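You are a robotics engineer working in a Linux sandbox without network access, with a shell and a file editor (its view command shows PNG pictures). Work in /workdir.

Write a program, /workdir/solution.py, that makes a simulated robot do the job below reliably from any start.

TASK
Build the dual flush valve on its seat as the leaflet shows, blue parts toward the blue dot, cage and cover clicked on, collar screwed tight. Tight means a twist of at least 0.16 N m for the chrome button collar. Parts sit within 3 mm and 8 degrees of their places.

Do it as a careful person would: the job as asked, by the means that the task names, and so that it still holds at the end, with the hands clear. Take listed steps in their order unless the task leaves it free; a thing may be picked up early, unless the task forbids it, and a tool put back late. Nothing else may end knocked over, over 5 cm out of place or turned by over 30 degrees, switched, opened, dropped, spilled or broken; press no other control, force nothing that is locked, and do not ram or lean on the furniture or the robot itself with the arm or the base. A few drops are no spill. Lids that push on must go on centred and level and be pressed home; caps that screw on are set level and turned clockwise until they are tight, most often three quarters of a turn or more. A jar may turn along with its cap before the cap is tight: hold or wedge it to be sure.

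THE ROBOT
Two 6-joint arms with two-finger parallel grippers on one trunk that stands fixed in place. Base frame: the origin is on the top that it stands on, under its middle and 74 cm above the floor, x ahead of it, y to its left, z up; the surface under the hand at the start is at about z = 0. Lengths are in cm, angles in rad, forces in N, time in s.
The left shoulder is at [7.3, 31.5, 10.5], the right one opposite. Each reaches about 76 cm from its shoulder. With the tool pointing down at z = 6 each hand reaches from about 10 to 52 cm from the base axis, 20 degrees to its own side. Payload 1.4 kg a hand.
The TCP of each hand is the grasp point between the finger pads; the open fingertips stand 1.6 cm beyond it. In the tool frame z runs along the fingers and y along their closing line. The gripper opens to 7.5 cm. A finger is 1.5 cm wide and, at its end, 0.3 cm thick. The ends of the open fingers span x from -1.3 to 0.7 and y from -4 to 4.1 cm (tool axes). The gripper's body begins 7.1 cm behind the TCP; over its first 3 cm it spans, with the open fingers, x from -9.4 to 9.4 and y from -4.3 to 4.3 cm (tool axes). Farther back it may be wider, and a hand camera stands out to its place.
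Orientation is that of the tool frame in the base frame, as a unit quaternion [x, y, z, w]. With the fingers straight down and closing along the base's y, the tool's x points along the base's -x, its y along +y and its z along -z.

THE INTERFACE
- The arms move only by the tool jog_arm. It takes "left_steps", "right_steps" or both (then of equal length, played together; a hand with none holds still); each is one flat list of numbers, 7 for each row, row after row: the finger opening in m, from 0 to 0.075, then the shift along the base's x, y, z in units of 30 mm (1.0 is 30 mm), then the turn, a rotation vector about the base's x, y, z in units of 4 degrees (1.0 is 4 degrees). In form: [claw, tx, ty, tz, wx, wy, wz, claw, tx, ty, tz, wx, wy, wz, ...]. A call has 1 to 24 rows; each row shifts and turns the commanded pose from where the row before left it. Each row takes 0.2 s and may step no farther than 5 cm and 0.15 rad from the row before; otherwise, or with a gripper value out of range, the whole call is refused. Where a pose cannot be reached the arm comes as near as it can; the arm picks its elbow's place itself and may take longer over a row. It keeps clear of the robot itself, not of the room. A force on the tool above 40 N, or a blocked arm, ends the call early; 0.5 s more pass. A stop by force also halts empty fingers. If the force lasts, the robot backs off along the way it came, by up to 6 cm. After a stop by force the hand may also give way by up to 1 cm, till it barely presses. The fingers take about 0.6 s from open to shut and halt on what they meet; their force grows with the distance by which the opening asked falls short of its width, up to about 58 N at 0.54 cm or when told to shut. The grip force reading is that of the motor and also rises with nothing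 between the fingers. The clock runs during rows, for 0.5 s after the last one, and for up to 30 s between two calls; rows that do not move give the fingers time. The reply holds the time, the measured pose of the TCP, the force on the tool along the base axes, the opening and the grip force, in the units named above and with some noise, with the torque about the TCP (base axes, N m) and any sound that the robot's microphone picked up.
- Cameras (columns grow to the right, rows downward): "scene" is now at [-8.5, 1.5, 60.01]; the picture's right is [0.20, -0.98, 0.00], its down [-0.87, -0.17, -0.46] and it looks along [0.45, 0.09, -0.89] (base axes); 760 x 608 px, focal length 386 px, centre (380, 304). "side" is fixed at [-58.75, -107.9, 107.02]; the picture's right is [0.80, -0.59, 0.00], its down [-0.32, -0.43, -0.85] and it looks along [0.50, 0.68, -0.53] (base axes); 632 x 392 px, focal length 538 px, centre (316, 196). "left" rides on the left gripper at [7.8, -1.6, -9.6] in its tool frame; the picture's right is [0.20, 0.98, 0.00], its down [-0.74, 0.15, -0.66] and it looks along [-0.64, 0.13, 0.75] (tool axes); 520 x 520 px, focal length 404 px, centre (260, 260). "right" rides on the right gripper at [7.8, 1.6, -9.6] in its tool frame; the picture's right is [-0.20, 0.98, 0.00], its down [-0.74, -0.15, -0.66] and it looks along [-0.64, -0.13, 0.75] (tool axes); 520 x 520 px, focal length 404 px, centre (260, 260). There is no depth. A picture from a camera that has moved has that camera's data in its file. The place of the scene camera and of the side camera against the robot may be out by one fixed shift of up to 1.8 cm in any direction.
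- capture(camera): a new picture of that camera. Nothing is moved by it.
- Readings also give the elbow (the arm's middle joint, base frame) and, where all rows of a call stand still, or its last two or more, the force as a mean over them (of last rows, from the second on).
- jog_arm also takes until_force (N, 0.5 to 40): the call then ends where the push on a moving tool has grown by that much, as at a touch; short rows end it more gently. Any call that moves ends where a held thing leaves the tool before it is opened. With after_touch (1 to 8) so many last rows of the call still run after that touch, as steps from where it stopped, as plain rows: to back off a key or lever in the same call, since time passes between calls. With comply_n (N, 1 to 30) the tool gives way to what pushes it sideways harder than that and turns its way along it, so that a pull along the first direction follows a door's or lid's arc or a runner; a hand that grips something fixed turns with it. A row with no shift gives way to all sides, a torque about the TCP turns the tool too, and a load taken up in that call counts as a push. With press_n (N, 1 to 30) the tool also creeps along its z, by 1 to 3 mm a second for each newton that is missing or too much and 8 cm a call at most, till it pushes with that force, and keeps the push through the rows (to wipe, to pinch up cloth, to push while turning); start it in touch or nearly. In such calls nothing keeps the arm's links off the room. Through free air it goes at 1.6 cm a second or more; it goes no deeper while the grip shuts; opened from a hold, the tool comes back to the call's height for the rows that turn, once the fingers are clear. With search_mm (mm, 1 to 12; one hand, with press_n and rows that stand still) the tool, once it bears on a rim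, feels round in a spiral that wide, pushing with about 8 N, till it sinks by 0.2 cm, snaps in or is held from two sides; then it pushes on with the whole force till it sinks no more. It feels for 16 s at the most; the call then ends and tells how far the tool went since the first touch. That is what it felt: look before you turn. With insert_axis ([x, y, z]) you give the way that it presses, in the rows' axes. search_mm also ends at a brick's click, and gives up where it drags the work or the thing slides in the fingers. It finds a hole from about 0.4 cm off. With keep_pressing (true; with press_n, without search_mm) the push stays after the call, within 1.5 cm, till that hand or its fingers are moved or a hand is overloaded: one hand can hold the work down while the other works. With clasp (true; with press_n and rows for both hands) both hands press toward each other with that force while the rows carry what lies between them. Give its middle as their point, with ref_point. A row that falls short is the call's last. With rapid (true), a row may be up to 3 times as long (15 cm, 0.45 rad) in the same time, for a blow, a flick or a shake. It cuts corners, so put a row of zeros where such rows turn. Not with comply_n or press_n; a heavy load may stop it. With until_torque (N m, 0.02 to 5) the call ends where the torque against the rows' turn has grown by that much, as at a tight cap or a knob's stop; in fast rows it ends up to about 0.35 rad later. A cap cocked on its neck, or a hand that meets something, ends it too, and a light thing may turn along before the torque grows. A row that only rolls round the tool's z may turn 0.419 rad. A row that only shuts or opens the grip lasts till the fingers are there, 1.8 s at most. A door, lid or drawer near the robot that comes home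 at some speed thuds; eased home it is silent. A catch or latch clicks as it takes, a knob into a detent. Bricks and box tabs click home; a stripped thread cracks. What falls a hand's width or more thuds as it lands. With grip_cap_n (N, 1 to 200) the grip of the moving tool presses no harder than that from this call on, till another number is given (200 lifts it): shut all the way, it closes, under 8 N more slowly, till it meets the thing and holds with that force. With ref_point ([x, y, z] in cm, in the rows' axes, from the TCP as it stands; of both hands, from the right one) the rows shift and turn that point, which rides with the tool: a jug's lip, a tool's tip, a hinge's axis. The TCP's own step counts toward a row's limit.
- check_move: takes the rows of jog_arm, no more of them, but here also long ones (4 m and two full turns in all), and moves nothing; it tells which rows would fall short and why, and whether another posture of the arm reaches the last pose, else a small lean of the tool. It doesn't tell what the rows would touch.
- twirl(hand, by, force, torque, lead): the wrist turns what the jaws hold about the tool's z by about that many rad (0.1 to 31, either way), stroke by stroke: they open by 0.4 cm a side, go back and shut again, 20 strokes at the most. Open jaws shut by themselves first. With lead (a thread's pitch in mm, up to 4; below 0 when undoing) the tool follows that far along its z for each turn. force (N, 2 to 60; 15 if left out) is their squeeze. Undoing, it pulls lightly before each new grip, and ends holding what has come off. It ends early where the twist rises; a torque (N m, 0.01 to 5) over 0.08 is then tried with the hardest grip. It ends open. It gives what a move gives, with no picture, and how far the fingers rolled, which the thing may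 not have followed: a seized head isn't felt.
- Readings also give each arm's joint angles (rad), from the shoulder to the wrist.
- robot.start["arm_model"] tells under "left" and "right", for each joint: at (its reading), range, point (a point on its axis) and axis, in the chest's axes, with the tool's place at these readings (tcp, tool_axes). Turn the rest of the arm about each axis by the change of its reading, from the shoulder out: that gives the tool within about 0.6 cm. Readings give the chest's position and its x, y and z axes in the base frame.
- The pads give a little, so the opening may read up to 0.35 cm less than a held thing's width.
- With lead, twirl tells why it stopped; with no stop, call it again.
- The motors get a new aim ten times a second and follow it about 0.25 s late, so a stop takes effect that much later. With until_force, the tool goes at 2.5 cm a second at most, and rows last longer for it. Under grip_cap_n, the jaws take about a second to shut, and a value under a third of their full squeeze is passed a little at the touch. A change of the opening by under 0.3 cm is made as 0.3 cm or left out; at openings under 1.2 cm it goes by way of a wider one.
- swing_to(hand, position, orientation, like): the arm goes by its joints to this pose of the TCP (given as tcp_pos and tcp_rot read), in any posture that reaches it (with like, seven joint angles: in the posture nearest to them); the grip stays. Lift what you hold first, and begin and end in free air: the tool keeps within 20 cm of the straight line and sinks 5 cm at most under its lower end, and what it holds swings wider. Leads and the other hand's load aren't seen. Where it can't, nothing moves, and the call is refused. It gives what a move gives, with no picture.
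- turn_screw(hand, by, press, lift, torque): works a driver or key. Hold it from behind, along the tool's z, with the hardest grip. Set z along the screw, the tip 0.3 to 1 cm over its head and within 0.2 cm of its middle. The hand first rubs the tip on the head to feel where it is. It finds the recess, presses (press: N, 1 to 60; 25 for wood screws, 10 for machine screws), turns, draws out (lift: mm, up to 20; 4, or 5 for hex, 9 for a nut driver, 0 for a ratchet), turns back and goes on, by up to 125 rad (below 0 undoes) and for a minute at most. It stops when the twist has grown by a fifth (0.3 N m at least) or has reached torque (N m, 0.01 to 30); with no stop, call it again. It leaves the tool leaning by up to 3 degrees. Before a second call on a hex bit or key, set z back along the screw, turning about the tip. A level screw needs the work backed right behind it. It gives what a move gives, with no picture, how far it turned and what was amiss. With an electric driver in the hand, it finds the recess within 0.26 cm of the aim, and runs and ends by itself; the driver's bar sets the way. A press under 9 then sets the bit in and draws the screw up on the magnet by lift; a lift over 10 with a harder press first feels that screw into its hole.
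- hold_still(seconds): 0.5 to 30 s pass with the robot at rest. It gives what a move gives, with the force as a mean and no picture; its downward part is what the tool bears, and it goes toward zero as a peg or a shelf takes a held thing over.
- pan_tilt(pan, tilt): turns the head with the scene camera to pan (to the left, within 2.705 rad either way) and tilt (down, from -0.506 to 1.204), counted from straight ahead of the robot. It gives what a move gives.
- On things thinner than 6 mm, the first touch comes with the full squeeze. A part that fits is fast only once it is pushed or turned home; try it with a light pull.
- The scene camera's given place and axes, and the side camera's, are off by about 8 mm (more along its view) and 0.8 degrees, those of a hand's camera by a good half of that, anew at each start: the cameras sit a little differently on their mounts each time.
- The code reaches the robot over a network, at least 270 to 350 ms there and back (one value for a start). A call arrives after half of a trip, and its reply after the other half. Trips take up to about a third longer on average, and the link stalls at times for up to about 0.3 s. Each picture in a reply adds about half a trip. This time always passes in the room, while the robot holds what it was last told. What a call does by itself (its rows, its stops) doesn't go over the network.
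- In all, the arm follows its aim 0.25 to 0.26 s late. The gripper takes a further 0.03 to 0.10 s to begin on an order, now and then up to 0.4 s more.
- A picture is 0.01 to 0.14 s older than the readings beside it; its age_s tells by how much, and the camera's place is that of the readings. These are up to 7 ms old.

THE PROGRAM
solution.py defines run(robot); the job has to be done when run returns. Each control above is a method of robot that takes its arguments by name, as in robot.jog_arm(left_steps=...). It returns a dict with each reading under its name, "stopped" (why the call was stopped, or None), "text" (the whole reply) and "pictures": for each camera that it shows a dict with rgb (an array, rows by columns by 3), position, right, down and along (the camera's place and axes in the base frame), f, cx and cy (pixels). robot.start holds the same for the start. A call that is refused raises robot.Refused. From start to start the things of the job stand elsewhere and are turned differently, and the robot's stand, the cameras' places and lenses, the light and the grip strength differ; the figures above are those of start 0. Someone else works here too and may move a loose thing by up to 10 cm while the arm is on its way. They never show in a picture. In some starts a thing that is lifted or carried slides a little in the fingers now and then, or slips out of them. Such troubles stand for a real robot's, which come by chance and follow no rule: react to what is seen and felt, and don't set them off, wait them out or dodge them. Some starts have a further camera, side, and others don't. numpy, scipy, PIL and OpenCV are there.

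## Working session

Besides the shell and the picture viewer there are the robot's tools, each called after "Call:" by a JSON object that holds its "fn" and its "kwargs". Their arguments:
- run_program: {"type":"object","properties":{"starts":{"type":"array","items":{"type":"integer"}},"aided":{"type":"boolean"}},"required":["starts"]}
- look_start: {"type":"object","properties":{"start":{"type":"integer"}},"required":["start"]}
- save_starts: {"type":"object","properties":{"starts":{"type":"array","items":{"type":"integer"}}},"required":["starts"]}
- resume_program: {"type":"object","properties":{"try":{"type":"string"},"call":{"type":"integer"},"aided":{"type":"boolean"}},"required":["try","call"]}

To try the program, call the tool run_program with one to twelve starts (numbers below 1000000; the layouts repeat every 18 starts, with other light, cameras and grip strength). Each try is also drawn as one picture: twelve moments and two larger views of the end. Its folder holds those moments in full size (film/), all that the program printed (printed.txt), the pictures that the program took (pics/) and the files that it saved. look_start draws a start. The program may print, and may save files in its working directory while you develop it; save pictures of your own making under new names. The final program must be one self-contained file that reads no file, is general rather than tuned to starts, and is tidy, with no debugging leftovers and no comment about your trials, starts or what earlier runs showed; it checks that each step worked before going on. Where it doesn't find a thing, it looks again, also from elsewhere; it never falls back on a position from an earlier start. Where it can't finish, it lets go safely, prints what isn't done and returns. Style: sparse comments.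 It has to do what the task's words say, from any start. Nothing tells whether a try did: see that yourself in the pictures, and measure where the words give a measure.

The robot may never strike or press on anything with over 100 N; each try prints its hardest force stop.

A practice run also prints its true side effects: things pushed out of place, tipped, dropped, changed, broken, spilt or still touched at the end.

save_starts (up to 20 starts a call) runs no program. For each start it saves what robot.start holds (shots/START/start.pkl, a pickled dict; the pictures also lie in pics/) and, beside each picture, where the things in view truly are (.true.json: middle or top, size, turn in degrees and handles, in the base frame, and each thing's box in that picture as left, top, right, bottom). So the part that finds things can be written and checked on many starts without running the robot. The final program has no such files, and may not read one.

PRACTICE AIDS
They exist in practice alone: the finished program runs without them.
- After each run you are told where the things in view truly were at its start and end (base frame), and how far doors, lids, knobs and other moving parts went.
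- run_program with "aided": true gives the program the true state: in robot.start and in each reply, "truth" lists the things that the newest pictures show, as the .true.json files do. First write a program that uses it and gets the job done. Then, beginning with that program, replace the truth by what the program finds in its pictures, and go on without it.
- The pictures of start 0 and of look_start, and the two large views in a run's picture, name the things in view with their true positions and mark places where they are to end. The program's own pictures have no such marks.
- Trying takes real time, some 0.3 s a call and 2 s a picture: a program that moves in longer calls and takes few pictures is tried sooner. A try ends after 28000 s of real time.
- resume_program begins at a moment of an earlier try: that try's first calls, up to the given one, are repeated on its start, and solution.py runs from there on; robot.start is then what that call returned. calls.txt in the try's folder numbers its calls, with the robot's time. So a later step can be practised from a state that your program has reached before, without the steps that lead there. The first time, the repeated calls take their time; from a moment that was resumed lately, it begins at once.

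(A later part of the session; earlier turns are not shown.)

```bash
cd /workdir; cat src/c_parts.py; cat src/g_arm.py
```

```text
# ---------------------------------------------------------------- the parts

GUIDED = 1.2  # this far into its fit, a part finds its way by itself


def ring(material, inner, outer, height, bevel=0.0, mouth=0.0):
    """A ring with bevelled outer corners and a bevelled bore."""
    profile = [(inner + mouth, 0), (outer - bevel, 0), (outer, bevel), (outer, height - bevel), (outer - bevel, height),
               (inner + mouth, height), (inner, height - mouth), (inner, mouth), (inner + mouth, 0)]
    return Shape().turned(material, [p for p, before in zip(profile, [None] + profile) if p != before])


def seat_shape():
    s = Shape().box(WOOD, -8.2, 8.2, -5.2, 5.2, 0, 1.2).turned(WHITE, [(3.9, 1.2), (3.9, 2.4), (0, 2.4)])
    s.turned(WHITE, [(2.95, 2.4), (2.95, 2.65), (2.8, 2.8), (2.6, 2.8), (2.45, 2.65), (2.45, 2.4)])
    s.disc(BLACK, (0, 0), 1.17, 2.4)
    for a in (-1, 1):
        s.box(WHITE, 3 * a, 6.2 * a, -1.28, 1.28, 1.2, 2.398).disc(BLUE if a > 0 else GREEN, (7.2 * a, 0), 0.68, 1.2)
        for b in (-1, 1):
            s.box(WHITE, 4.4 * a, 6 * a, 0.85 * b, 1.28 * b, 2.4, 2.95).disc(STEEL, (7.5 * a, 4.5 * b), 0.33, 1.2)
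    return s.done(0.4)


def stand_shape():
    s = Shape().box(WOOD, -4.2, 4.2, -1.8, 1.8, 0, 0.6)
    for a in (-1, 1):
        s.turned(WOOD, [(0.7, 0.6), (0.7, 2), (0.4, 2), (0.4, 0.6)], (2.1 * a, 0))
        for b in (-1, 1):
            s.disc(STEEL, (3.5 * a, 1.1 * b), 0.33, 0.6)
    return s.done(0.25)


def nest_shape():
    s = Shape().box(WOOD, -2.5, 2.5, -2.5, 2.5, 0, 0.6)
    return s.turned(WOOD, [(1.7, 0.6), (1.7, 1.3), (1.1, 1.3), (1.1, 0.6)]).done()


def leaflet_shape():
    foot = [(-9.65, -21, 0), (9.65, -21, 0), (9.65, 21, 0), (-9.65, 21, 0)]
    return Shape().block(WHITE, foot, [(5.5, -21, 26.4), (5.8, -21, 26.4), (5.8, 21, 26.4), (5.5, 21, 26.4)]).done(1)


def tube_shape():
    return Shape().turned(GREY, [(0.78, 0), (1, 0), (1, 0.7), (2.1, 0.7), (2.1, 1), (2, 1.1), (1.09, 1.1), (1.09, 7.7),
                                 (0.99, 7.8), (0.78, 7.8), (0.78, 0)]).done()


def cage_shape():
    s = ring(WHITE, 3.02, 3.5, 0.9).turned(WHITE, [(2.58, 3.4), (2.8, 3.4), (2.8, 8.8), (2.58, 8.8), (2.58, 3.4)])
    for a in (-1, 1):
        s.box(WHITE, 3.3 * a, 6 * a, -0.78, 0.78, 0.002, 0.898)
        s.turned(BLUE if a > 0 else GREEN, [(0.7, 0.9), (0.7, 2.96), (0.3, 2.96), (0.3, 10.3), (0.2, 10.4), (0, 10.4)],
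                 (5 * a, 0))
    for k in range(4):
        ends = [[(r0, -0.5, z), (r1, -0.5, z), (r1, 0.5, z), (r0, 0.5, z)] for r0, r1, z in ((3.05, 3.47, 0.8), (2.48, 2.9, 3.7))]
        s.block(WHITE, *(np.array(ends) @ rz(PI / 4 + k * PI / 2).T))
    return s.done(0.35)


def cover_shape():
    s = Shape().turned(GREY, [(0, 0), (2.8, 0), (2.8, 0.8), (2.7, 0.9), (2.4, 0.9), (2.4, 2.15), (2.25, 2.3), (2.08, 2.3),
                              (2.08, 0.8), (0, 0.8)])
    for a in (-1, 1):
        s.turned(GREY, [(0.64, 0.8), (0.64, 2.4), (0.45, 2.4), (0.33, 2.28), (0.33, 0.8)], (a, 0))
        s.box(GREY, 2.6 * a, 4.55 * a, -0.6, 0.6, 0.002, 0.818)
        s.turned(GREY, [(0.32, 0), (0.8, 0), (0.8, 0.82), (0.32, 0.82), (0.32, 0)], (5 * a, 0))
    return s.done(0.25)


def collar_shape():
    return Shape().turned(CHROME, [(2.5, 0), (2.85, 0), (2.85, 1.5), (2.8, 1.5), (2.8, 3.25), (2.65, 3.4), (2.25, 3.4),
                                   (2.13, 3.28), (2.13, 1.4), (2.5, 1.4), (2.5, 0)]).done()


def rod_shape(colour):
    return Shape().turned(colour, [(0, 0), (0.22, 0), (0.29, 0.08), (0.29, 3.72), (0.22, 3.8), (0, 3.8)]).done(0.2)


def button_shape(colour):
    a = np.linspace(-1, 1, 13) * np.arccos(0.08 / 2.045)
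    s = Shape().prism(WHITE, 2.045 * np.c_[np.cos(a), np.sin(a)], 1.2, 2.2).disc(colour, (1.03, 0), 0.58, 2.2)
    half = [(1.96, 0.56), (1.68, 1.17), (1, 1.78), (0.08, 1.6)]
    s.prism(WHITE, [(x, -y) for x, y in half[::-1]] + [(2.04, 0)] + half, 0, 1.2)
    return s.turned(GREY, [(0, -0.004), (0.4, -0.004)], (1, 0)).done(0.25)


@lru_cache(maxsize=None)
def jaws_shape(width):
    """Both fingers, in tool axes."""
    levels = [(1.6, -0.3, 0.28), (1.2, -0.8, 0.38), (-1.02, -2.96, 0.76), (-3.33, -4.95, 1.71), (-5.12, -8.15, 2.45)]
    s = Shape()
    for side in (-1, 1):
        sections = [[(x, side * (y + width / 2), z) for x, y in ((0.72, lean), (far, lean), (far, back), (0.72, back))]
                    for z, far, back in levels for lean in [0.053 * (1.6 - z) - 0.04]]
        for a, b in zip(sections, sections[1:]):
            s.block(FINGER, a, b)
    return s.done(0.25)


class Thing(Body):
    """Something on the table; T is where it is believed to be, give or take doubt, or None.

    turns: how many turns about its axis look alike (0: all). lies: how else than upright it may rest.
    """

    def __init__(self, name, shape, colour, turns, lies=()):
        super().__init__(shape, None)
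        self.name, self.colour, self.turns, self.doubt = name, colour, turns, 0.0
        self.rests = []
        for R in (np.eye(3), *lies):
            middle = R @ shape.middle
            self.rests.append(pose(R, (-middle[0], -middle[1], -(shape.points @ R[2]).min())))
        self.odds, self.not_at = [1.0] + [0.7] * len(lies), []
        self.spins = pose(rz(np.arange(turns or 24) * 2 * PI / (turns or 24)))
        self.flip = self.twin = None

    def alike(self):
        """The turns that leave it looking the same."""
        return self.spins if self.flip is None else np.concatenate([self.spins, self.flip @ self.spins])

    def spun_like(self, T, like):
        """T turned, as far as that leaves the thing looking the same, to be nearest to like."""
        if self.flip is not None and T[:3, 2] @ like[:3, 2] < 0:
            T = T @ self.flip
        M = T[:3, :3].T @ like[:3, :3]
        angle = np.arctan2(M[1, 0] - M[0, 1], M[0, 0] + M[1, 1])
        return T @ pose(rz(angle - (wrap(angle, 2 * PI / self.turns) if self.turns else 0)))

    def at_rest(self, T):
        """The pose in which it comes to rest if it is let go at T."""
        poses = T @ self.alike()
        _, i, k = min((norm(P[2, :3] - R[2, :3]), i, k) for i, P in enumerate(poses) for k, R in enumerate(self.rests))
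        M = poses[i, :3, :3] @ self.rests[k][:3, :3].T
        yaw = np.arctan2(M[1, 0] - M[0, 1], M[0, 0] + M[1, 1])
        return pose(rz(yaw), move(T, self.shape.middle) * [1, 1, 0]) @ self.rests[k]


class Part(Thing):
    """A part of the valve.

    It belongs at goal in the frame of base. It is clear of the valve from clear above there, and its close fit begins
    at entry. The jaws take it where it is this far across (None: all of it), at one of the heights holds and with the
    force squeeze; rims are more widths and heights to take it by when it has fallen. It has clicked on by the time that
    it is pressed with push.
    """

    def __init__(self, name, shape, colour, turns, lies, base, goal, entry, across, holds, squeeze, clear=0.0, push=0.0):
        super().__init__(name, shape, colour, turns, lies)
        self.base, self.goal, self.entry, self.clear, self.push = base, goal, entry, max(entry, clear), push
        self.across, self.holds, self.squeeze, self.rims = across, holds, squeeze, []
        self.fitted, self.searches, self.failed, self.last_seen = False, 0, [], None
        self.firm = bool(push) or name == "collar"

    def widths(self, G):
        """How wide the part is between the jaws, for tool poses G in its frame."""
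        if self.across:
            return np.full(G.shape[:-2], self.across)
        return np.ptp(G[..., :3, 1] @ self.shape.points.T, axis=-1).round(1)

    def pinch(self, heading):
        """Where level jaws that close across heading meet the part: the middle, and how far the two places are staggered."""
        if self.across:
            return 0.0, 0.0, 0.0
        points = self.shape.points[self.shape.points[:, 2] >= 0] @ rz(heading)
        low, high = (points[s * points[:, 1] > (s * points[:, 1]).max() - 0.02].mean(0) for s in (-1, 1))
        return *(rz(heading) @ (low + high) / 2)[:2], abs(high[0] - low[0])

    def lose(self, near, fell=False):
        """Forgets where the part is; after a fall it may lie any way up."""
        self.T, self.last_seen, self.fitted = None, near, False
        if fell:
            self.odds, self.not_at = [1.0] * len(self.rests), []

    def miss(self):
        """Notes that the part is not to be had where it was thought to be."""
        self.not_at.append(self.middle())
        self.lose(self.middle())

    def beside(self):
        """Whether it has to go in beside its twin."""
        return bool(self.twin and self.twin.fitted)

    def home(self):
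        return self.base.T @ self.goal

    def over_home(self, T):
        """Whether at T it is on its way into its place."""
        return norm(move(inv(self.home()), T[:3, 3])[:2]) < 2

    def guided(self, T):
        """Whether at T it is so far into its fit that it had better be let go than drawn out."""
        return self.over_home(T) and -0.3 < T[2, 3] - self.home()[2, 3] < self.entry - GUIDED

    def off_home(self):
        """How far it is from its place, where 1 is as far as will do."""
        slack = 1.15 if self.beside() else 2 if self.twin else 1
        middle = shift(*self.shape.middle)
        off = gap(self.spun_like(self.home(), self.T) @ middle, self.T @ middle)
        note("result", part=self, off=off)
        return max(norm(off[:2]) / (0.28 * slack), abs(off[2]) / 0.22, norm(off[3:]) / (7 * DEG * slack))

    def accept(self):
        """Counts it as fitted."""
        self.T, self.doubt, self.fitted = self.home() if self.twin else self.spun_like(self.T, self.home()), 0.0, True

    def misses_by(self, T, goal):
        """About how far sideways the part's rim at T is from where it is at goal, after sinking."""
        d = gap(T, goal)
        return norm(np.r_[d[:2], 2.5 * d[3:5], 0.7 * self.shape.radius * d[5] * (self.turns > 0)])


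def valve_parts(seat):
    """The parts in the leaflet's order; the seat's x axis points to the blue dot."""
    side, over = [rx(PI / 2)], [rx(PI)]
    washer = Part("washer", ring(RED, 1.1, 2.4, 1.0, 0.1, 0.1).done(), RED, 0, [], seat, shift(z=2.4), 0.55, 4.8, [0.85], 8)
    tube = Part("lift tube", tube_shape(), GREY, 0, [rx(98.5 * DEG)], washer, shift(z=0.3), 0.7, 2.18, [6.6, 4.0], 20)
    cage = Part("cage", cage_shape(), WHITE, 1, [rx(-95 * DEG), rx(95 * DEG)], seat, shift(z=2.4), 0.55, 5.6, [7.8, 6.8, 5.4, 4.5],
                45, clear=8.1, push=38)
    cage.odds = [0.95, 1.0, 0.9]
    floats = [Part(f"{name} float", ring(colour, 0.34, r, h, 0.2, 0.15).done(0.25), colour, 0, side, cage, shift(x, 0, 2.96),
                   7.44, 2 * r, [h - 0.9, h / 2], 15) for name, colour, r, h, x in (("blue", BLUE, 1.8, 4.2, 5), ("green", GREEN, 1.5, 2.6, -5))]
    cover = Part("cover", cover_shape(), GREY, 2, over + [rx(107 * DEG)], cage, shift(z=8.8), 1.6, 4.8, [1.7], 45, push=38)
    colours = (("blue", BLUE, 0), ("green", GREEN, PI))
    rods = [Part(f"{name} push rod", rod_shape(colour), colour, 0, side, cover, pose(rz(yaw)) @ shift(1, 0, 0.87), 1.55, 0.58,
                 [3.5, 1.9], 15) for name, colour, yaw in colours]
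    collar = Part("collar", collar_shape(), CHROME, 0, side + over, cover, shift(z=0.9), 1.4, 5.6, [2.4], 25, clear=3.8)
    buttons = [Part(f"{name} button", button_shape(colour), WHITE, 1, over + [ry(PI / 2), ry(-PI / 2)], cover,
                    pose(rz(yaw), (0, 0, 3.47)), 1.2, None, [1.9], 20, clear=2.2) for name, colour, yaw in colours]
    for button, twin in (buttons, buttons[::-1]):
        button.twin, button.rims = twin, [(None, 0.5)]
    tube.rims, cover.rims, collar.rims = [(2.18, 2.6)], [(5.6, 0.4)], [(5.7, 0.75)]
    for part in (washer, *floats, *rods):
        part.flip = pose(rx(PI), 2 * part.shape.middle)
    return [washer, tube, cage, *floats, cover, *rods, collar, *buttons]
# ---------------------------------------------------------------- moving an arm

# The joints' friction, as half their dead band in rad, and their stiffness in N m / rad.
PLAY = np.array([6.5, 11, 10, 9, 8, 6]) / 1e3
STIFFNESS = np.array([80, 90, 85, 9, 10, 10])
GEARING = np.array([1, 1, 1.009, 1, 1, 1])


class Trouble(Exception):
    """A step did not go as planned; it may be tried again after a new look."""


class OutOfReach(Trouble):
    """The arm went as far as its joints let it."""


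MISHAPS = (Trouble, ArithmeticError, LookupError, ValueError)


class Listener:
    """The robot, with a count of the catches that it has heard snap shut and not pop open again."""

    def __init__(self, robot):
        self.robot, self.start, self.clicks = robot, robot.start, 0

    def __getattr__(self, name):
        def call(**arguments):
            try:
                reply = getattr(self.robot, name)(**arguments)
            except self.robot.Refused as refusal:
                raise Trouble(f"the robot refused {name} ({refusal})") from None
            heard = "".join(reply["text"].split("heard:")[1:])
            self.clicks += heard.count("snap") - heard.count("pop")
            return reply
        return call


def windup(side, q, force):
    """How far the soft joints must be commanded past q for the tool to push down with force."""
    T, points, axes = chain(side, q)
    lever = T[..., None, :3, 3] - points
    return -force * np.cross(axes, lever)[..., 2] / 100 / STIFFNESS


def may_press(side, q, force):
    """Whether the command for such a push stays near enough to the tool for the robot not to call the arm blocked."""
    wound = q + windup(side, q, force)
    return (np.linalg.norm((forward(side, wound) - forward(side, q))[..., :3, 3], axis=-1) < 14.3) & (margin(wound) > 0.06)


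class Arm:
    """One arm. Its poses and joint angles are the true ones, as far as the calibration tells them."""

    def __init__(self, robot, name):
        self.robot, self.name, self.side = robot, name, SIDE[name]
        self.zero_error, self.footing = 1.7 * (1 - GEARING), np.eye(4)
        self.read(robot.start)
        self.aim, self.target, self.opening = self.reading, self.q, min(self.width, 7.5)
        self.given_mount = inv(self.reading) @ View(robot.start["pictures"][name]).T
        self.mount = self.given_mount
        self.held = self.grip = None
        self.span, self.squeeze, self.match, self.biases = 0.0, 200, 1.0, []

    def read(self, reply):
        self.reading = pose(quat_matrix(reply[self.name + "_tcp_rot"]), reply[self.name + "_tcp_pos"])
        self.width = reply[self.name + "_gripper_width"]
        self.force = np.array(reply.get(self.name + "_mean force", reply[self.name + "_wrist_force"]))
        self.torque = np.array(reply[self.name + "_wrist_torque"])

    def true_pose(self, motors):
        return self.footing @ forward(self.side, motors * GEARING + self.zero_error)

    def motors(self, q):
        return (inverse(self.side, inv(self.footing) @ forward(self.side, q)) - self.zero_error) / GEARING

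    @property
    def q(self):
        return inverse(self.side, self.T)

    @property
    def T(self):
        return self.true_pose(inverse(self.side, self.reading))

    @property
    def aimed(self):
        return forward(self.side, self.target)

    def touches(self):
        return self.force[2] > 5.5

    def fingers(self):
        return Body(jaws_shape(round(self.width, 1)), self.T)

    def picture(self):
        view = View(self.robot.capture(camera=self.name)["pictures"][self.name], self.T @ self.mount, *self.biases[:1])
        view.arm, view.joints = self, inverse(self.side, self.reading)
        view.screens = [(self.fingers().shape, inv(self.mount))]
        view.size[1] *= 0.82
        if view.T[2, 2] < -0.45 or not self.biases:
            self.biases.append(view.bias)
        view.bias = self.biases[-1]
        return view

    def jog(self, steps, **modes):
        rows = [np.r_[self.opening / 100, d[:3] / 3, d[3:] / (4 * DEG)] for d in steps]
        reply = self.robot.jog_arm(**{self.name + "_steps": np.concatenate(rows).tolist()}, grip_cap_n=self.squeeze, **modes)
        self.read(reply)
        stopped = reply["stopped"] or ("out of reach" if "out of reach" in reply["text"] else "")
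        if self.held and self.opening == 0 and ("left the tool" in stopped or self.width < max(self.span - 0.7, 0.25)):
            self.held.lose((self.T @ self.grip @ shift(*self.held.shape.middle))[:3, 3], fell=True)
            stopped, self.held = f"the {self.held.name} slipped out", None
        if stopped and not ("search_mm" in modes and self.held):
            self.aim, self.target = self.reading, self.q
            raise (OutOfReach if stopped == "out of reach" else Trouble)(f"the {self.name} arm stopped short ({stopped})")

    def play(self, poses):
        """Commands the poses, one to a row."""
        steps, at = [], self.aim
        for T in poses:
            d = gap(at, T)
            n = int(max(norm(d[:3]) / 4.8, norm(d[3:]) / 0.145)) + 1
            steps, at = steps + [d / n] * n, T
        for k in range(0, len(steps), 24):
            self.jog(steps[k:k + 24])
        self.aim = at

    def follow(self, path, free=False, force=0.0):
        """Runs through joint angles, each joint led by its friction; in free air the lag that is left is learnt."""
        path = np.asarray(path)
        lead = PLAY * np.clip(np.diff(np.vstack([self.target, path]), axis=0) / 3e-4, -1, 1)
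        commands = self.motors(path) + lead + windup(self.side, path, force)
        self.play(forward(self.side, np.vstack([commands, commands[-1]])))
        self.target = path[-1]
        if free and not self.touches():
            miss, travel = self.q - path[-1], path[-1] - path[max(len(path) - 5, 0)]
            share = 1.0 if np.abs(miss).max() > 0.03 else 0.45 * (travel * lead[-1] > 0.009 * PLAY)
            self.aim = forward(self.side, commands[-1] + share * miss)

    def swing(self, corners):
        """Moves through free air, straight in joint angles from corner to corner."""
        path = []
        for a, b in zip([self.target] + list(corners), corners):
            T = forward(self.side, np.linspace(a, b, 9))
            moves = np.array([gap(A, B) for A, B in zip(T, T[1:])])
            length, turn = np.linalg.norm(moves.reshape(-1, 2, 3), axis=2).sum(0)
            t = np.linspace(0, 1, int(max(length / 3, turn / 0.1, np.abs(b - a).max() / 0.1)) + 3)[1:, None]
            path += list(a + (b - a) * (t - 0.6 * np.sin(2 * PI * t) / (2 * PI)))
        self.follow(path, free=True)

    def slide(self, T, pace=1.0, free=False):
        """Moves the tool straight to T, by pace at each row."""
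        d = gap(self.aimed, T)
        n = int(max(norm(d[:3]), 20 * norm(d[3:])) / pace) + 1
        path = inverse(self.side, np.array([nudge(self.aimed, d * t) for t in np.linspace(0, 1, n + 1)[1:]]))
        if margin(path).min() < min(0.04, margin(self.target)):
            raise Trouble(f"the {self.name} arm cannot reach that far")
        self.follow(path, free)

    def run_in(self, T, approach):
        """Runs up to T from the offset approach, so that every joint arrives in motion and its lag is learnt."""
        q = inverse(self.side, T)
        if margin(q) < 0.04:
            raise Trouble(f"the {self.name} arm cannot reach that far")
        run_up = q - inverse(self.side, pose(p=approach) @ T)
        run_up = np.where(run_up < -1e-6, -1, 1) * np.maximum(np.abs(run_up), 0.012)
        self.follow(np.clip(q - np.outer((1, 1, 1 / 2, 1 / 6, 0), run_up), LOW + 0.02, HIGH - 0.02), free=True)

    def rise(self, height):
        """Goes straight up, or as nearly so as the joints allow."""
        heights = np.linspace(0, height, int(height / 0.6) + 2)[1:]
        with suppress(OutOfReach):
            self.follow([nearest(self.side, shift(z=z) @ self.aimed) for z in heights])

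    def reach(self, T):
        """Runs the open fingers in to T along their own direction; on if they end too shallow, again if too deep."""
        early = 0.0
        for _ in range(4):
            self.slide(T @ shift(z=-3.2), 1.2, free=True)
            self.run_in(T @ shift(z=-2.4), -0.8 * T[:3, 2])
            self.slide(T @ shift(z=-early), 0.4)
            for _ in range(3):
                short = gap(self.T, T)[:3]
                if 0.14 < short @ T[:3, 2] < 1.5 and not self.touches():
                    self.slide(pose(p=0.8 * short) @ self.aimed, 0.3)
            miss = gap(T, self.T)[:3] @ T[:3, :3]
            note("reach", arm=self, miss=gap(T, self.T), crept=gap(T, self.aimed)[:3].round(2))
            if norm(miss / (0.3, 0.4, 0.16)) < 1 or self.touches():
                break
            early = max(early + miss[2], 0) + 0.1
        if norm(miss) > 0.6:
            self.slide(self.aimed @ shift(z=-3), free=True)
            raise Trouble(f"the {self.name} hand was held up on its way in")

    def settle(self, T, within, approach):
        """Brings the held part to T precisely; if it meets something, backs off and gives False."""
        for attempt in range(12):
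            self.run_in(T @ inv(self.grip), approach)
            note("settle", arm=self, q=((self.q - self.target) * 1e3).round(1), miss=gap(T, self.T @ self.grip))
            if self.touches():
                self.rise(1.5)
                return False
            if self.held.misses_by(self.T @ self.grip, T) < within * (0.85 + 0.04 * attempt):
                break
        return True

    def sink(self, depth, down=-UP, force=3, **modes):
        """Lets the tool creep down by depth, or till it bears on something with force; gives how far it went."""
        start, gone = self.reading, 0.0
        while gone < depth - 0.2:
            rows = int(np.clip((depth - gone) / 0.31 + 0.9, 2, 24))
            self.jog(np.zeros((rows, 6)), press_n=force, insert_axis=list(down), **modes)
            before, gone = gone, gap(start, self.reading)[:3] @ down
            note("sink", arm=self, rows=rows, gone=round(float(gone), 2), miss=gap(start, self.reading))
            if modes or gone - before < 0.2 * (rows - 1.3):
                break
        self.target = self.q
        wound = forward(self.side, self.target + windup(self.side, self.target, np.clip(self.force[2] - 1.3, 0, 8)))
        self.aim = pose(p=gap(start, self.reading)[:3] + UP * gap(self.aimed, wound)[2]) @ self.aim
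        return gone

    def press(self, force):
        """Pushes straight down about this hard where the tool stands; 0 ends the push."""
        start = inverse(self.side, self.aim)
        wound = windup(self.side, self.target, force)
        end = self.motors(self.target) + wound + PLAY * np.clip(wound / PLAY, -1, 1)
        path = np.linspace(start, end, int(np.abs(end - start).max() / 0.02) + 2)[1:]
        self.play(forward(self.side, np.vstack([path, end, end])))

    def jaws(self, opening, squeeze=200):
        self.opening, self.squeeze = float(np.clip(opening, 0, 7.5)), squeeze
        self.play([self.aim] * 2)
```

```bash
cd /workdir; cat src/i_look.py
```

```text
# ---------------------------------------------------------------- looking

IN_HAND = spread((0.4, 0.15, 0.4), (1.5, 6, 1.5))
SLIPS = [pose(ry(swivel * DEG), (x, 0, z + 1)) @ shift(z=-1)
         for z in (0, 0.8, 1.6, 2.4) for x in (0, 0.7, -0.7) for swivel in (0, 15, -15)]
LEANS = [pose(rot(np.array([x, y, 0]) * DEG)) for x, y in ((0, 0), (18, 0), (-18, 0), (0, 14), (0, -14))]


class Lookout(World):
    """Finds things with the head's camera and measures them with the hands' cameras."""

    def __init__(self, robot):
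        self.leaflet = Thing("leaflet", leaflet_shape(), WHITE, 1)
        self.seat = Thing("seat", seat_shape(), WOOD, 1)
        self.stand = Thing("rod stand", stand_shape(), WOOD, 2)
        self.parts = valve_parts(self.seat)
        self.rods = [part for part in self.parts if part.name.endswith("rod")]
        self.loose = [self.stand, Thing("nest", nest_shape(), WOOD, 4)] + self.parts
        super().__init__(robot, [self.leaflet, self.seat] + self.loose)
        self.first_view = View(robot.start["pictures"]["scene"])
        self.head_error, self.sights = None, []

    def built(self, *but):
        return [self.seat] + [part for part in self.parts if part.fitted and not part.twin and part not in but]

    def head_view(self, pan):
        self.robot.pan_tilt(pan=float(pan), tilt=1.03)
        view = View(self.robot.capture(camera="scene")["pictures"]["scene"], bias=self.first_view.bias)
        view.balls = np.vstack([POST[:-5]] + [np.vstack([robot_balls(a, a.q), base_balls(a.side)]) for a in self.arms])
        view.balls[:, 3] += 0.8
        if self.head_error is not None:
            given, bodies = view.T, self.standing()
            tie = Tie(view, spread(1.2, 0.8))
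            for reach in (18, 50):
                view.T = nudge(given, self.head_error)
                turn_view(view, self.seat, bodies, reach)
                share, amount = fit([(view, self.seat)], bodies, [view], [tie], (4, 3, 2))[0][0].support()
                if share > 0.4 and amount > 30:
                    self.head_error = gap(given, view.T)
                    break
            view.T = nudge(given, self.head_error)
        return view

    def hand_view(self, arm):
        view, other = arm.picture(), self.other(arm)
        view.balls = np.vstack([robot_balls(other, other.q)[:-16], POST, base_balls(-1), base_balls(1)])
        view.screens.append((other.fingers().shape, inv(view.T) @ other.T))
        return view

    def viewpoints(self, arm, point, distances, tilts, above=80):
        """Joint angles and camera poses that show point above the fingers, with room to spare."""
        radial = np.arctan2(point[1] + 30 * arm.side, point[0] - 6)
        d, heading, tilt = (g.ravel() for g in np.meshgrid(distances, np.arange(-105, 106, 15) * DEG, np.array(tilts) * DEG))
        T = tool_pose((0, 0, 0), radial + heading, tilt)
        in_tool = move(arm.mount, np.outer(d, unit([0, -above, 404])))
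        T[:, :3, 3] = point - (T[:, :3, :3] @ in_tool[..., None])[..., 0]
        q = inverse(arm.side, T)
        k = np.flatnonzero((margin(q) > 0.15) & (T[:, 2, 3] > 10.5))
        k = k[self.room(arm, q[k], 7.5) > 1.5] if len(k) else k
        return q[k], T[k] @ arm.mount

    def close_view(self, spot):
        """A hand's picture of a spot on the table, or None if neither hand gets there."""
        for arm in self.arms[::1 if spot[1] > 0 else -1]:
            q, _ = self.viewpoints(arm, spot, (26, 32), (-20, -10, 0, 10, 20))
            for goal in q[np.argsort(np.abs(q[:, 4:] - (PI / 2, 0)).sum(1))[:2]]:
                with suppress(Trouble):
                    self.go(arm, goal)
                    return self.hand_view(arm)
        return None

    def views_around(self, near):
        """Ever more thorough looks over the table: from the head with the arms out of the way, and from the hands."""
        ahead = np.arctan2(near[1], near[0] + 14)
        behind_arms = sorted([(13, 49, 0), (13, -49, 0)], key=lambda p: norm(p - near))
        anywhere = sorted([(x, y, 0) for x in (10, 27, 44) for y in range(-60, 61, 20)], key=lambda p: norm(p - near))
        for heading, pans, spots in ((100, (ahead, ahead + 0.6, ahead - 0.6), [near * [1, 1, 0]] + behind_arms),
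                                     (140, (0.6, -0.6), []), (20, (0.9, -0.9), anywhere)):
            for arm in self.arms:
                self.park(arm, heading)
            for pan in pans:
                yield self.head_view(pan)
            yield from filter(None, (self.close_view(np.array(spot, float)) for spot in spots))

    def candidates(self, view, thing, bodies, near=None):
        found = find(view, thing, bodies, near)
        if thing in self.rods and self.stand.T is not None:
            found = [(score, T) for score, T in found if T[2, 2] < 0.5 or not self.at_stand(T)]
            for T in self.stand.T @ shift([-2.1, 2.1], 0, 0.6):
                give = spread((0.1, 0.1, 0.03), (2, 2, 1))
                found.append(track([view], thing.shape, T, bodies, give, 3) if view.arm else streak(view, thing, T))
        return sorted(found, key=lambda m: -m[0])

    def at_stand(self, T):
        return self.stand.T is not None and (np.abs(move(inv(self.stand.T), T[:3, 3])[:2]) < (4.2, 2.2)).all()

    def search(self, things, near, looks=40, sure=0.55, patience=6):
        """Looks for things whose places are not known; a poor match will do only after patience many looks."""
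        found, scores = [], {}
        for count, view in enumerate(self.views_around(near), 1):
            for thing in things:
                if scores.get(thing, 0) < sure:
                    bodies = [t for t in self.standing(thing) if scores.get(t, 1) > (sure if t is thing.twin else 0.42)]
                    found += [(score, thing, T) for score, T in self.candidates(view, thing, bodies)
                              if score > 0.25 and self.may_lie(thing, move(T, thing.shape.middle), things)]
                    scores = self.assign(things, found)
            worst = min(scores.get(thing, 0) for thing in things)
            note("search", low={t.name: round(float(scores.get(t, 0)), 2) for t in things if scores.get(t, 0) < sure})
            if worst > (sure if count < 3 else 0.42 if count < patience else 0.3) or count >= looks:
                break

    def may_lie(self, thing, spot, sought):
        """Whether spot is on this table, is taken neither by an arm's foot nor by another part, and has not been tried in vain."""
        others = [part for part in self.standing(*sought) if part in self.parts and not part.fitted]
        return (sum(norm(spot - p) < max(2, 0.7 * thing.shape.radius) for p in thing.not_at) < 2
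                and (thing is self.seat or abs(spot[1] - self.seat.T[1, 3]) < 64)
                and (abs(spot[0] - 6) > 4.5 or abs(abs(spot[1]) - 30) > 11)
                and all(norm(spot - part.middle()) > 0.5 * (part.shape.radius + thing.shape.radius) for part in others))

    def assign(self, things, found):
        """Gives each thing its best place that no better match has taken."""
        scores = {}
        for thing in things:
            thing.T = None
        for score, thing, T in sorted(found, key=lambda m: -m[0]):
            middle = move(T, thing.shape.middle)
            rivals = [t for t in scores if not (self.stand in (t, thing) and {t, thing} & set(self.rods))]
            if thing.T is None and all(norm(middle - t.middle()) > 0.5 * (t.shape.radius + thing.shape.radius) for t in rivals):
                thing.T, thing.doubt, scores[thing] = T, 0.5, score
        return scores

    def survey(self):
        self.leaflet.T, self.leaflet.doubt = find_leaflet(self.first_view, self.leaflet, [])[1], 1.5
        ahead = self.leaflet.T[:3, 3] - [28, 0, 0]
        self.search([self.seat], ahead, sure=0.45)
        if self.seat.T is None:
            raise Trouble("the seat was not found")
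        self.calibrate()
        self.seat.doubt, self.head_error = 0.0, np.zeros(6)
        for arm in self.arms:
            self.park(arm)
        score, T = find_leaflet(self.head_view(np.arctan2(ahead[1], 70)), self.leaflet, [self.seat])
        if score > 0.4:
            self.leaflet.T, self.leaflet.doubt = T, 0.7
        self.search(self.loose, self.seat.T[:3, 3], looks=10)
        self.robot.pan_tilt(pan=float(np.arctan2(self.seat.T[1, 3], self.seat.T[0, 3] + 14)), tilt=1.03)
        return True

    def calibrate(self):
        """Finds where the hands' cameras sit, the joints' zero errors and the seat's place, from pictures of the seat."""
        shots, mounts = [], {}
        for arm in self.arms:
            arm.jaws(7.5)
            q, _ = self.viewpoints(arm, self.seat.T[:3, 3] + UP, (23, 28, 34), (-10, 0, 10, 20, 30))
            chosen = [q[np.abs(q - np.median(q, 0)).sum(1).argmin()]]
            for _ in range(4):
                chosen.append(q[np.linalg.norm((q[:, None] - chosen) * [2, 1.5, 1.5, 1, 1.5, 0.7], axis=2).min(1).argmax()])
            views = []
            for goal in sorted(chosen, key=lambda c: c[0]):
                self.go(arm, goal)
                views.append(self.hand_view(arm))
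            mounts[arm] = mount_from_fingers(views, arm.fingers().shape, arm.given_mount)
            shots += views
            self.park(arm)

        def model(x):
            for arm, own in zip(self.arms, x[3:].reshape(2, -1) * doubts):
                arm.zero_error, arm.mount = own[:6] + 1.7 * (1 - GEARING), pose(rot(own[6:9])) @ mounts[arm]
                foot = shift(6, -30 * arm.side)
                arm.footing = foot @ pose(rot([*own[9:11], 0]), own[11:]) @ inv(foot)
            self.seat.T = pose(rz(x[2]), (x[0], x[1], 0))
            for view in shots:
                view.T = view.arm.true_pose(view.joints) @ view.arm.mount

        def misfit(x):
            model(x)
            misses = [gap(self.seat.T, view.T @ seen) / spread(0.08, 0.2) for view, seen in sightings]
            return np.concatenate(misses + [x[3:]])

        doubts = np.r_[0.025, 0.02, 0.025, 0.04, 0.03, 0.06, 0.007, 0.007, 0.007, 0.015, 0.015, 0.4, 0.4, 0.3]
        x = np.r_[self.seat.T[:2, 3], yaw_of(self.seat.T), 0 * doubts, 0 * doubts]
        for rough in (True, False):
            model(x)
            sightings = []
            for view in shots:
                view.screens[0] = (view.screens[0][0], inv(view.arm.mount))
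                guesses = [self.seat.T] + [T for _, T in find(view, self.seat, [], self.seat.T[:3, 3])[:rough]]
                best = 0.4, None
                for T in guesses:
                    body = Body(self.seat.shape, T)
                    shift_body(view, body, [body], 40 if rough else 12)
                    edges, _ = fit([(view, body)], [body], [body], [Tie(body, spread(2, 4))], (14, 10, 6, 4, 2.5)[2 - 2 * rough:])
                    best = max(best, (edges[0].support()[0], body.T), key=lambda b: b[0])
                if best[1] is not None:
                    sightings.append((view, inv(view.T) @ best[1]))
            if any(sum(view.arm is arm for view, _ in sightings) < 2 for arm in self.arms):
                raise Trouble("the hands' cameras did not make out the seat")
            x = least_squares(misfit, x, loss="soft_l1", f_scale=2.0, x_scale=np.r_[1, 1, 0.02, np.ones(len(x) - 3)]).x
        model(x)
        for arm in self.arms:
            arm.target = arm.q
            if np.median([norm(gap(self.seat.T, view.T @ seen)[:3]) for view, seen in sightings if view.arm is arm]) > 0.3:
                raise Trouble(f"the {arm.name} hand's pictures of the seat do not agree")
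        note("calibrated", doubts=doubts, x=x, misfit=misfit(x), shots=shots, sightings=sightings)

    def inspect(self, view, part):
        """Measures a loose part in a hand's picture; it loses its place if it is not to be seen."""
        near = part.middle()
        if self.at_stand(part.T):
            others = self.standing(self.stand)
            score, T = track([view], self.stand.shape, self.stand.T, others, spread((1, 1, 0.4), (1, 1, 4)), 30)
            if score < 0.4:
                score, T = max([(score, T)] + find(view, self.stand, others, near), key=lambda m: m[0])
            if score > 0.3:
                T = self.stand.spun_like(T, self.stand.T)
                for thing in self.standing(self.stand):
                    if self.at_stand(thing.T):
                        thing.T, thing.doubt = T @ inv(self.stand.T) @ thing.T, 0.1
                self.stand.T, self.stand.doubt = T, 0.05
        bodies = self.standing(part)
        found = self.candidates(view, part, bodies, near)

        def same_way(T):
            return part.spun_like(T, part.T)[:3, 2] @ part.T[:3, 2] > -0.5

        if not found or found[0][0] < 0.55 or not same_way(found[0][1]):
            rolls = (0, -12, 12, -24, 24) if part.turns and abs(part.T[2, 2]) < 0.5 else (0,)
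            for T in [part.T] + [T for score, T in found[:1] if score > 0.15 and len(rolls) > 1]:
                found += [track([view], part.shape, T @ pose(rz(roll * DEG)), bodies, spread((0.6, 0.6, 0.4), 4), 25) for roll in rolls]
        score, T = max(found, key=lambda m: m[0] * (1 + 0.1 * same_way(m[1])))
        note("inspect", part=part, score=score, T=T, view=view, bodies=bodies)
        if part.twin and not part.twin.fitted and score < 0.6:
            for rival, place in find(view, part.twin, self.standing(part, part.twin), near)[:1]:
                if rival > score + 0.1 and norm(move(place, part.shape.middle) - move(T, part.shape.middle)) < 2.5:
                    part.twin.T, part.twin.doubt, score = place, 0.1, 0.0
        expected = part.misses_by(T, part.spun_like(part.T, T)) < 0.8
        if score < (0.16 if part in self.rods and self.at_stand(T) else 0.21 if expected else 0.33):
            part.miss()
            raise Trouble(f"the {part.name} is not where it was seen")
        part.T, part.doubt = part.spun_like(T, part.T), 0.1

    def watch(self, worker, point, sweep, unlike=()):
        """Brings the other arm's camera to look at point from the side, clear of the worker's joint angles sweep."""
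        arm, taken = self.other(worker), robot_balls(worker, sweep).reshape(-1, 4)
        own = unit(point - (worker.T @ worker.mount)[:3, 3])
        for tilts, above in (((5, 15, 25, 35), 50), ((15, 25, 35, 45, 55), 140), ((-5, 45, 55), 50)):
            q, cameras = self.viewpoints(arm, point, (22, 25, 28, 32, 37), tilts, above)
            sights = unit(point - cameras[:, :3, 3])
            cost = (3 * (sights @ own) ** 2 + 4 * (sights[:, 2] + 0.45) ** 2 + 0.3 * np.abs(q - arm.target).max(1)
                    + np.linalg.norm(point - cameras[:, :3, 3], axis=1) / 12)
            cost += sum(1.5 * np.exp(10 * (sights @ sight - 1)) for sight in unlike)
            for k in np.argsort(cost)[:120]:
                line = beads(cameras[k, :3, 3], point - 3 * sights[k], 1.0, 12)
                in_sight = ball_gaps(line, robot_balls(worker, worker.q)[:-16]) > 0.5
                way = self.route(arm, q[k]) if in_sight and ball_gaps(robot_balls(arm, q[k], 7.5), taken) > 4.5 else None
                if way is not None:
                    arm.swing(way)
                    return [arm]
        if ball_gaps(robot_balls(arm, arm.q), taken) < 4.5:
            self.park(arm)
        return []

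    def surround(self, point):
        """Brings both hands' cameras to look at point, from other sides than before; gives the arms that got there."""
        for arm in self.arms:
            self.park(arm)
            arm.jaws(7.5)
        arms = [arm for worker in self.arms for arm in self.watch(worker, point, worker.q[None], self.sights[-6:])]
        if not arms:
            raise Trouble("no hand gets a view of the valve")
        self.sights += [unit(point - (arm.T @ arm.mount)[:3, 3]) for arm in arms]
        return arms

    def valve_views(self, arms, part):
        """New pictures, with the cameras' poses fitted to what is built of the valve."""
        views = [self.hand_view(arm) for arm in arms]
        built, bodies = self.built(part), self.standing(part) + [part] * (part.T is not None)
        ties = [Tie(view, spread(0.3, 0.4)) for view in views]
        for view, tie in zip(views, ties):
            given, found = view.T, []
            for landmark in [None, part.base, self.seat, built[-1]]:
                view.T = given
                if landmark:
                    believed, seen = outline_shift(view, landmark, bodies, 35)
                    view.T = pose(p=(believed - seen) * norm(landmark.middle() - given[:3, 3])) @ given
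                found.append((support_of(fit([(view, thing) for thing in built], bodies, [view], [tie], (8, 4))[0]), view.T))
                if found[-1][0] > 0.4:
                    break
            view.T = max(found, key=lambda m: m[0] + 0.08 * (m is found[0]))[1]
            note("valve view", scores=[round(m[0], 2) for m in found], moved=gap(given, view.T))
        return views, ties, built, bodies

    def fit_held(self, arm, views, slips=SLIPS):
        """Finds how the arm holds its part, which may have slid or swivelled in the fingers."""
        part, tool, found = arm.held, views[0].T @ inv(arm.mount), []
        middle = shift(*part.shape.middle)
        for slip in slips:
            grip = slip @ arm.grip
            score, T = track(views, part.shape, tool @ grip, self.standing(), IN_HAND, 16, inv(grip))
            slid = gap(arm.grip @ middle, inv(tool) @ T @ middle)
            surprise = min(norm(slid / spread(0.6, 10)), 2) * (1 if len(views) > 1 else 1.3) + 5 * max(-slid[2] - 0.45, 0)
            found.append((score - (0.03 + 0.06 * score) * surprise, T))
            if found[0][0] > min(0.95 * arm.match, 0.62):
                break
        score, part.T = max(found, key=lambda m: m[0])
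        note("slips", part=part, first=found[0][0], best=score, moved=gap(arm.grip, inv(tool) @ part.T))
        if score < 0.17:
            raise Trouble(f"the {part.name} is not to be seen in the fingers")
        arm.grip, arm.match = inv(tool) @ part.T, score

    def sight_held(self, arm, watchers, slips=SLIPS):
        """Measures the held part against the valve; gives the shift from the valve's frame to the frame the arm moves in."""
        part = arm.held
        part.T = arm.T @ arm.grip
        views, ties, built, bodies = self.valve_views([arm] + watchers, part)
        self.fit_held(arm, views, slips)
        ties.append(Tie(part, IN_HAND, base=views[0], handle=inv(arm.grip)))
        edges, _ = fit([(view, thing) for view in views for thing in built + [part]], bodies, views + [part], ties, (5, 3, 2))
        tool = views[0].T @ inv(arm.mount)
        note("held", part=part, edges=edges, views=views, moved=gap(arm.grip, inv(tool) @ part.T), local=gap(tool, arm.T))
        arm.grip = inv(tool) @ part.T
        return arm.T @ inv(tool)

    def sight_placed(self, arms, part):
        """Measures where a part that was let go sits on the valve; gives how well it shows there, and the frames' shift."""
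        views, ties, built, bodies = self.valve_views(arms, part)
        home, found = part.spun_like(part.home(), part.T), []
        for T in [part.T] + [home @ shift(z=height) @ lean for height in np.arange(0, part.entry + 0.7, 0.6) for lean in LEANS]:
            part.T = T
            edges, _ = fit([(view, part) for view in views], bodies, [part], [Tie(part, spread(0.3, 6))], (12, 8, 5, 3)[not found:])
            found.append((support_of(edges), part.T))
            if found[0][0] > 0.45:
                break
        part.T = max(found, key=lambda m: m[0] + 0.04 * (m is found[0]))[1]
        ties.append(Tie(part, spread(0.3, 3)))
        edges, _ = fit([(view, thing) for view in views for thing in built + [part]], bodies, views + [part], ties, (4, 3, 2))
        note("placed", part=part, edges=edges, views=views, found=found)
        return support_of([e for e in edges if e.body is part]), arms[0].T @ arms[0].mount @ inv(views[0].T)

    def sight_stray(self, arms, part):
        """Looks for a part anywhere on or beside the valve; gives its likeliest pose, after its score."""
        starts = [part.home() @ shift(z=height) for height in np.arange(0, part.clear + 0.7, 0.8)] + [part.T] * (part.T is not None)
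        views, _, _, _ = self.valve_views(arms, part)
        bodies, found = self.standing(part), []
        for T in starts + stray_poses(views, part, bodies, self.seat.T[:3, 3]):
            body = Body(part.shape, T)
            tie = Tie(body, spread(0.7, 12), handle=shift(*part.shape.middle))
            edges, _ = fit([(view, body) for view in views], bodies + [body], [body], [tie], (14, 9, 5, 3, 2))
            in_sight = sum(colour_support(view, body, bodies)[1] for view in views)
            borne = self.gaps(np.c_[move(body.T, part.shape.points), np.full(len(part.shape.points), 0.5)], [part]) < 0
            if borne and self.may_lie(part, body.middle(), [part]):
                found.append((score_of(edges, bodies) * min(in_sight / 0.4, 1), body.T))
        note("stray", part=part, found=found, views=views, bodies=bodies)
        return max(found, key=lambda m: m[0], default=(0.0, None))
```

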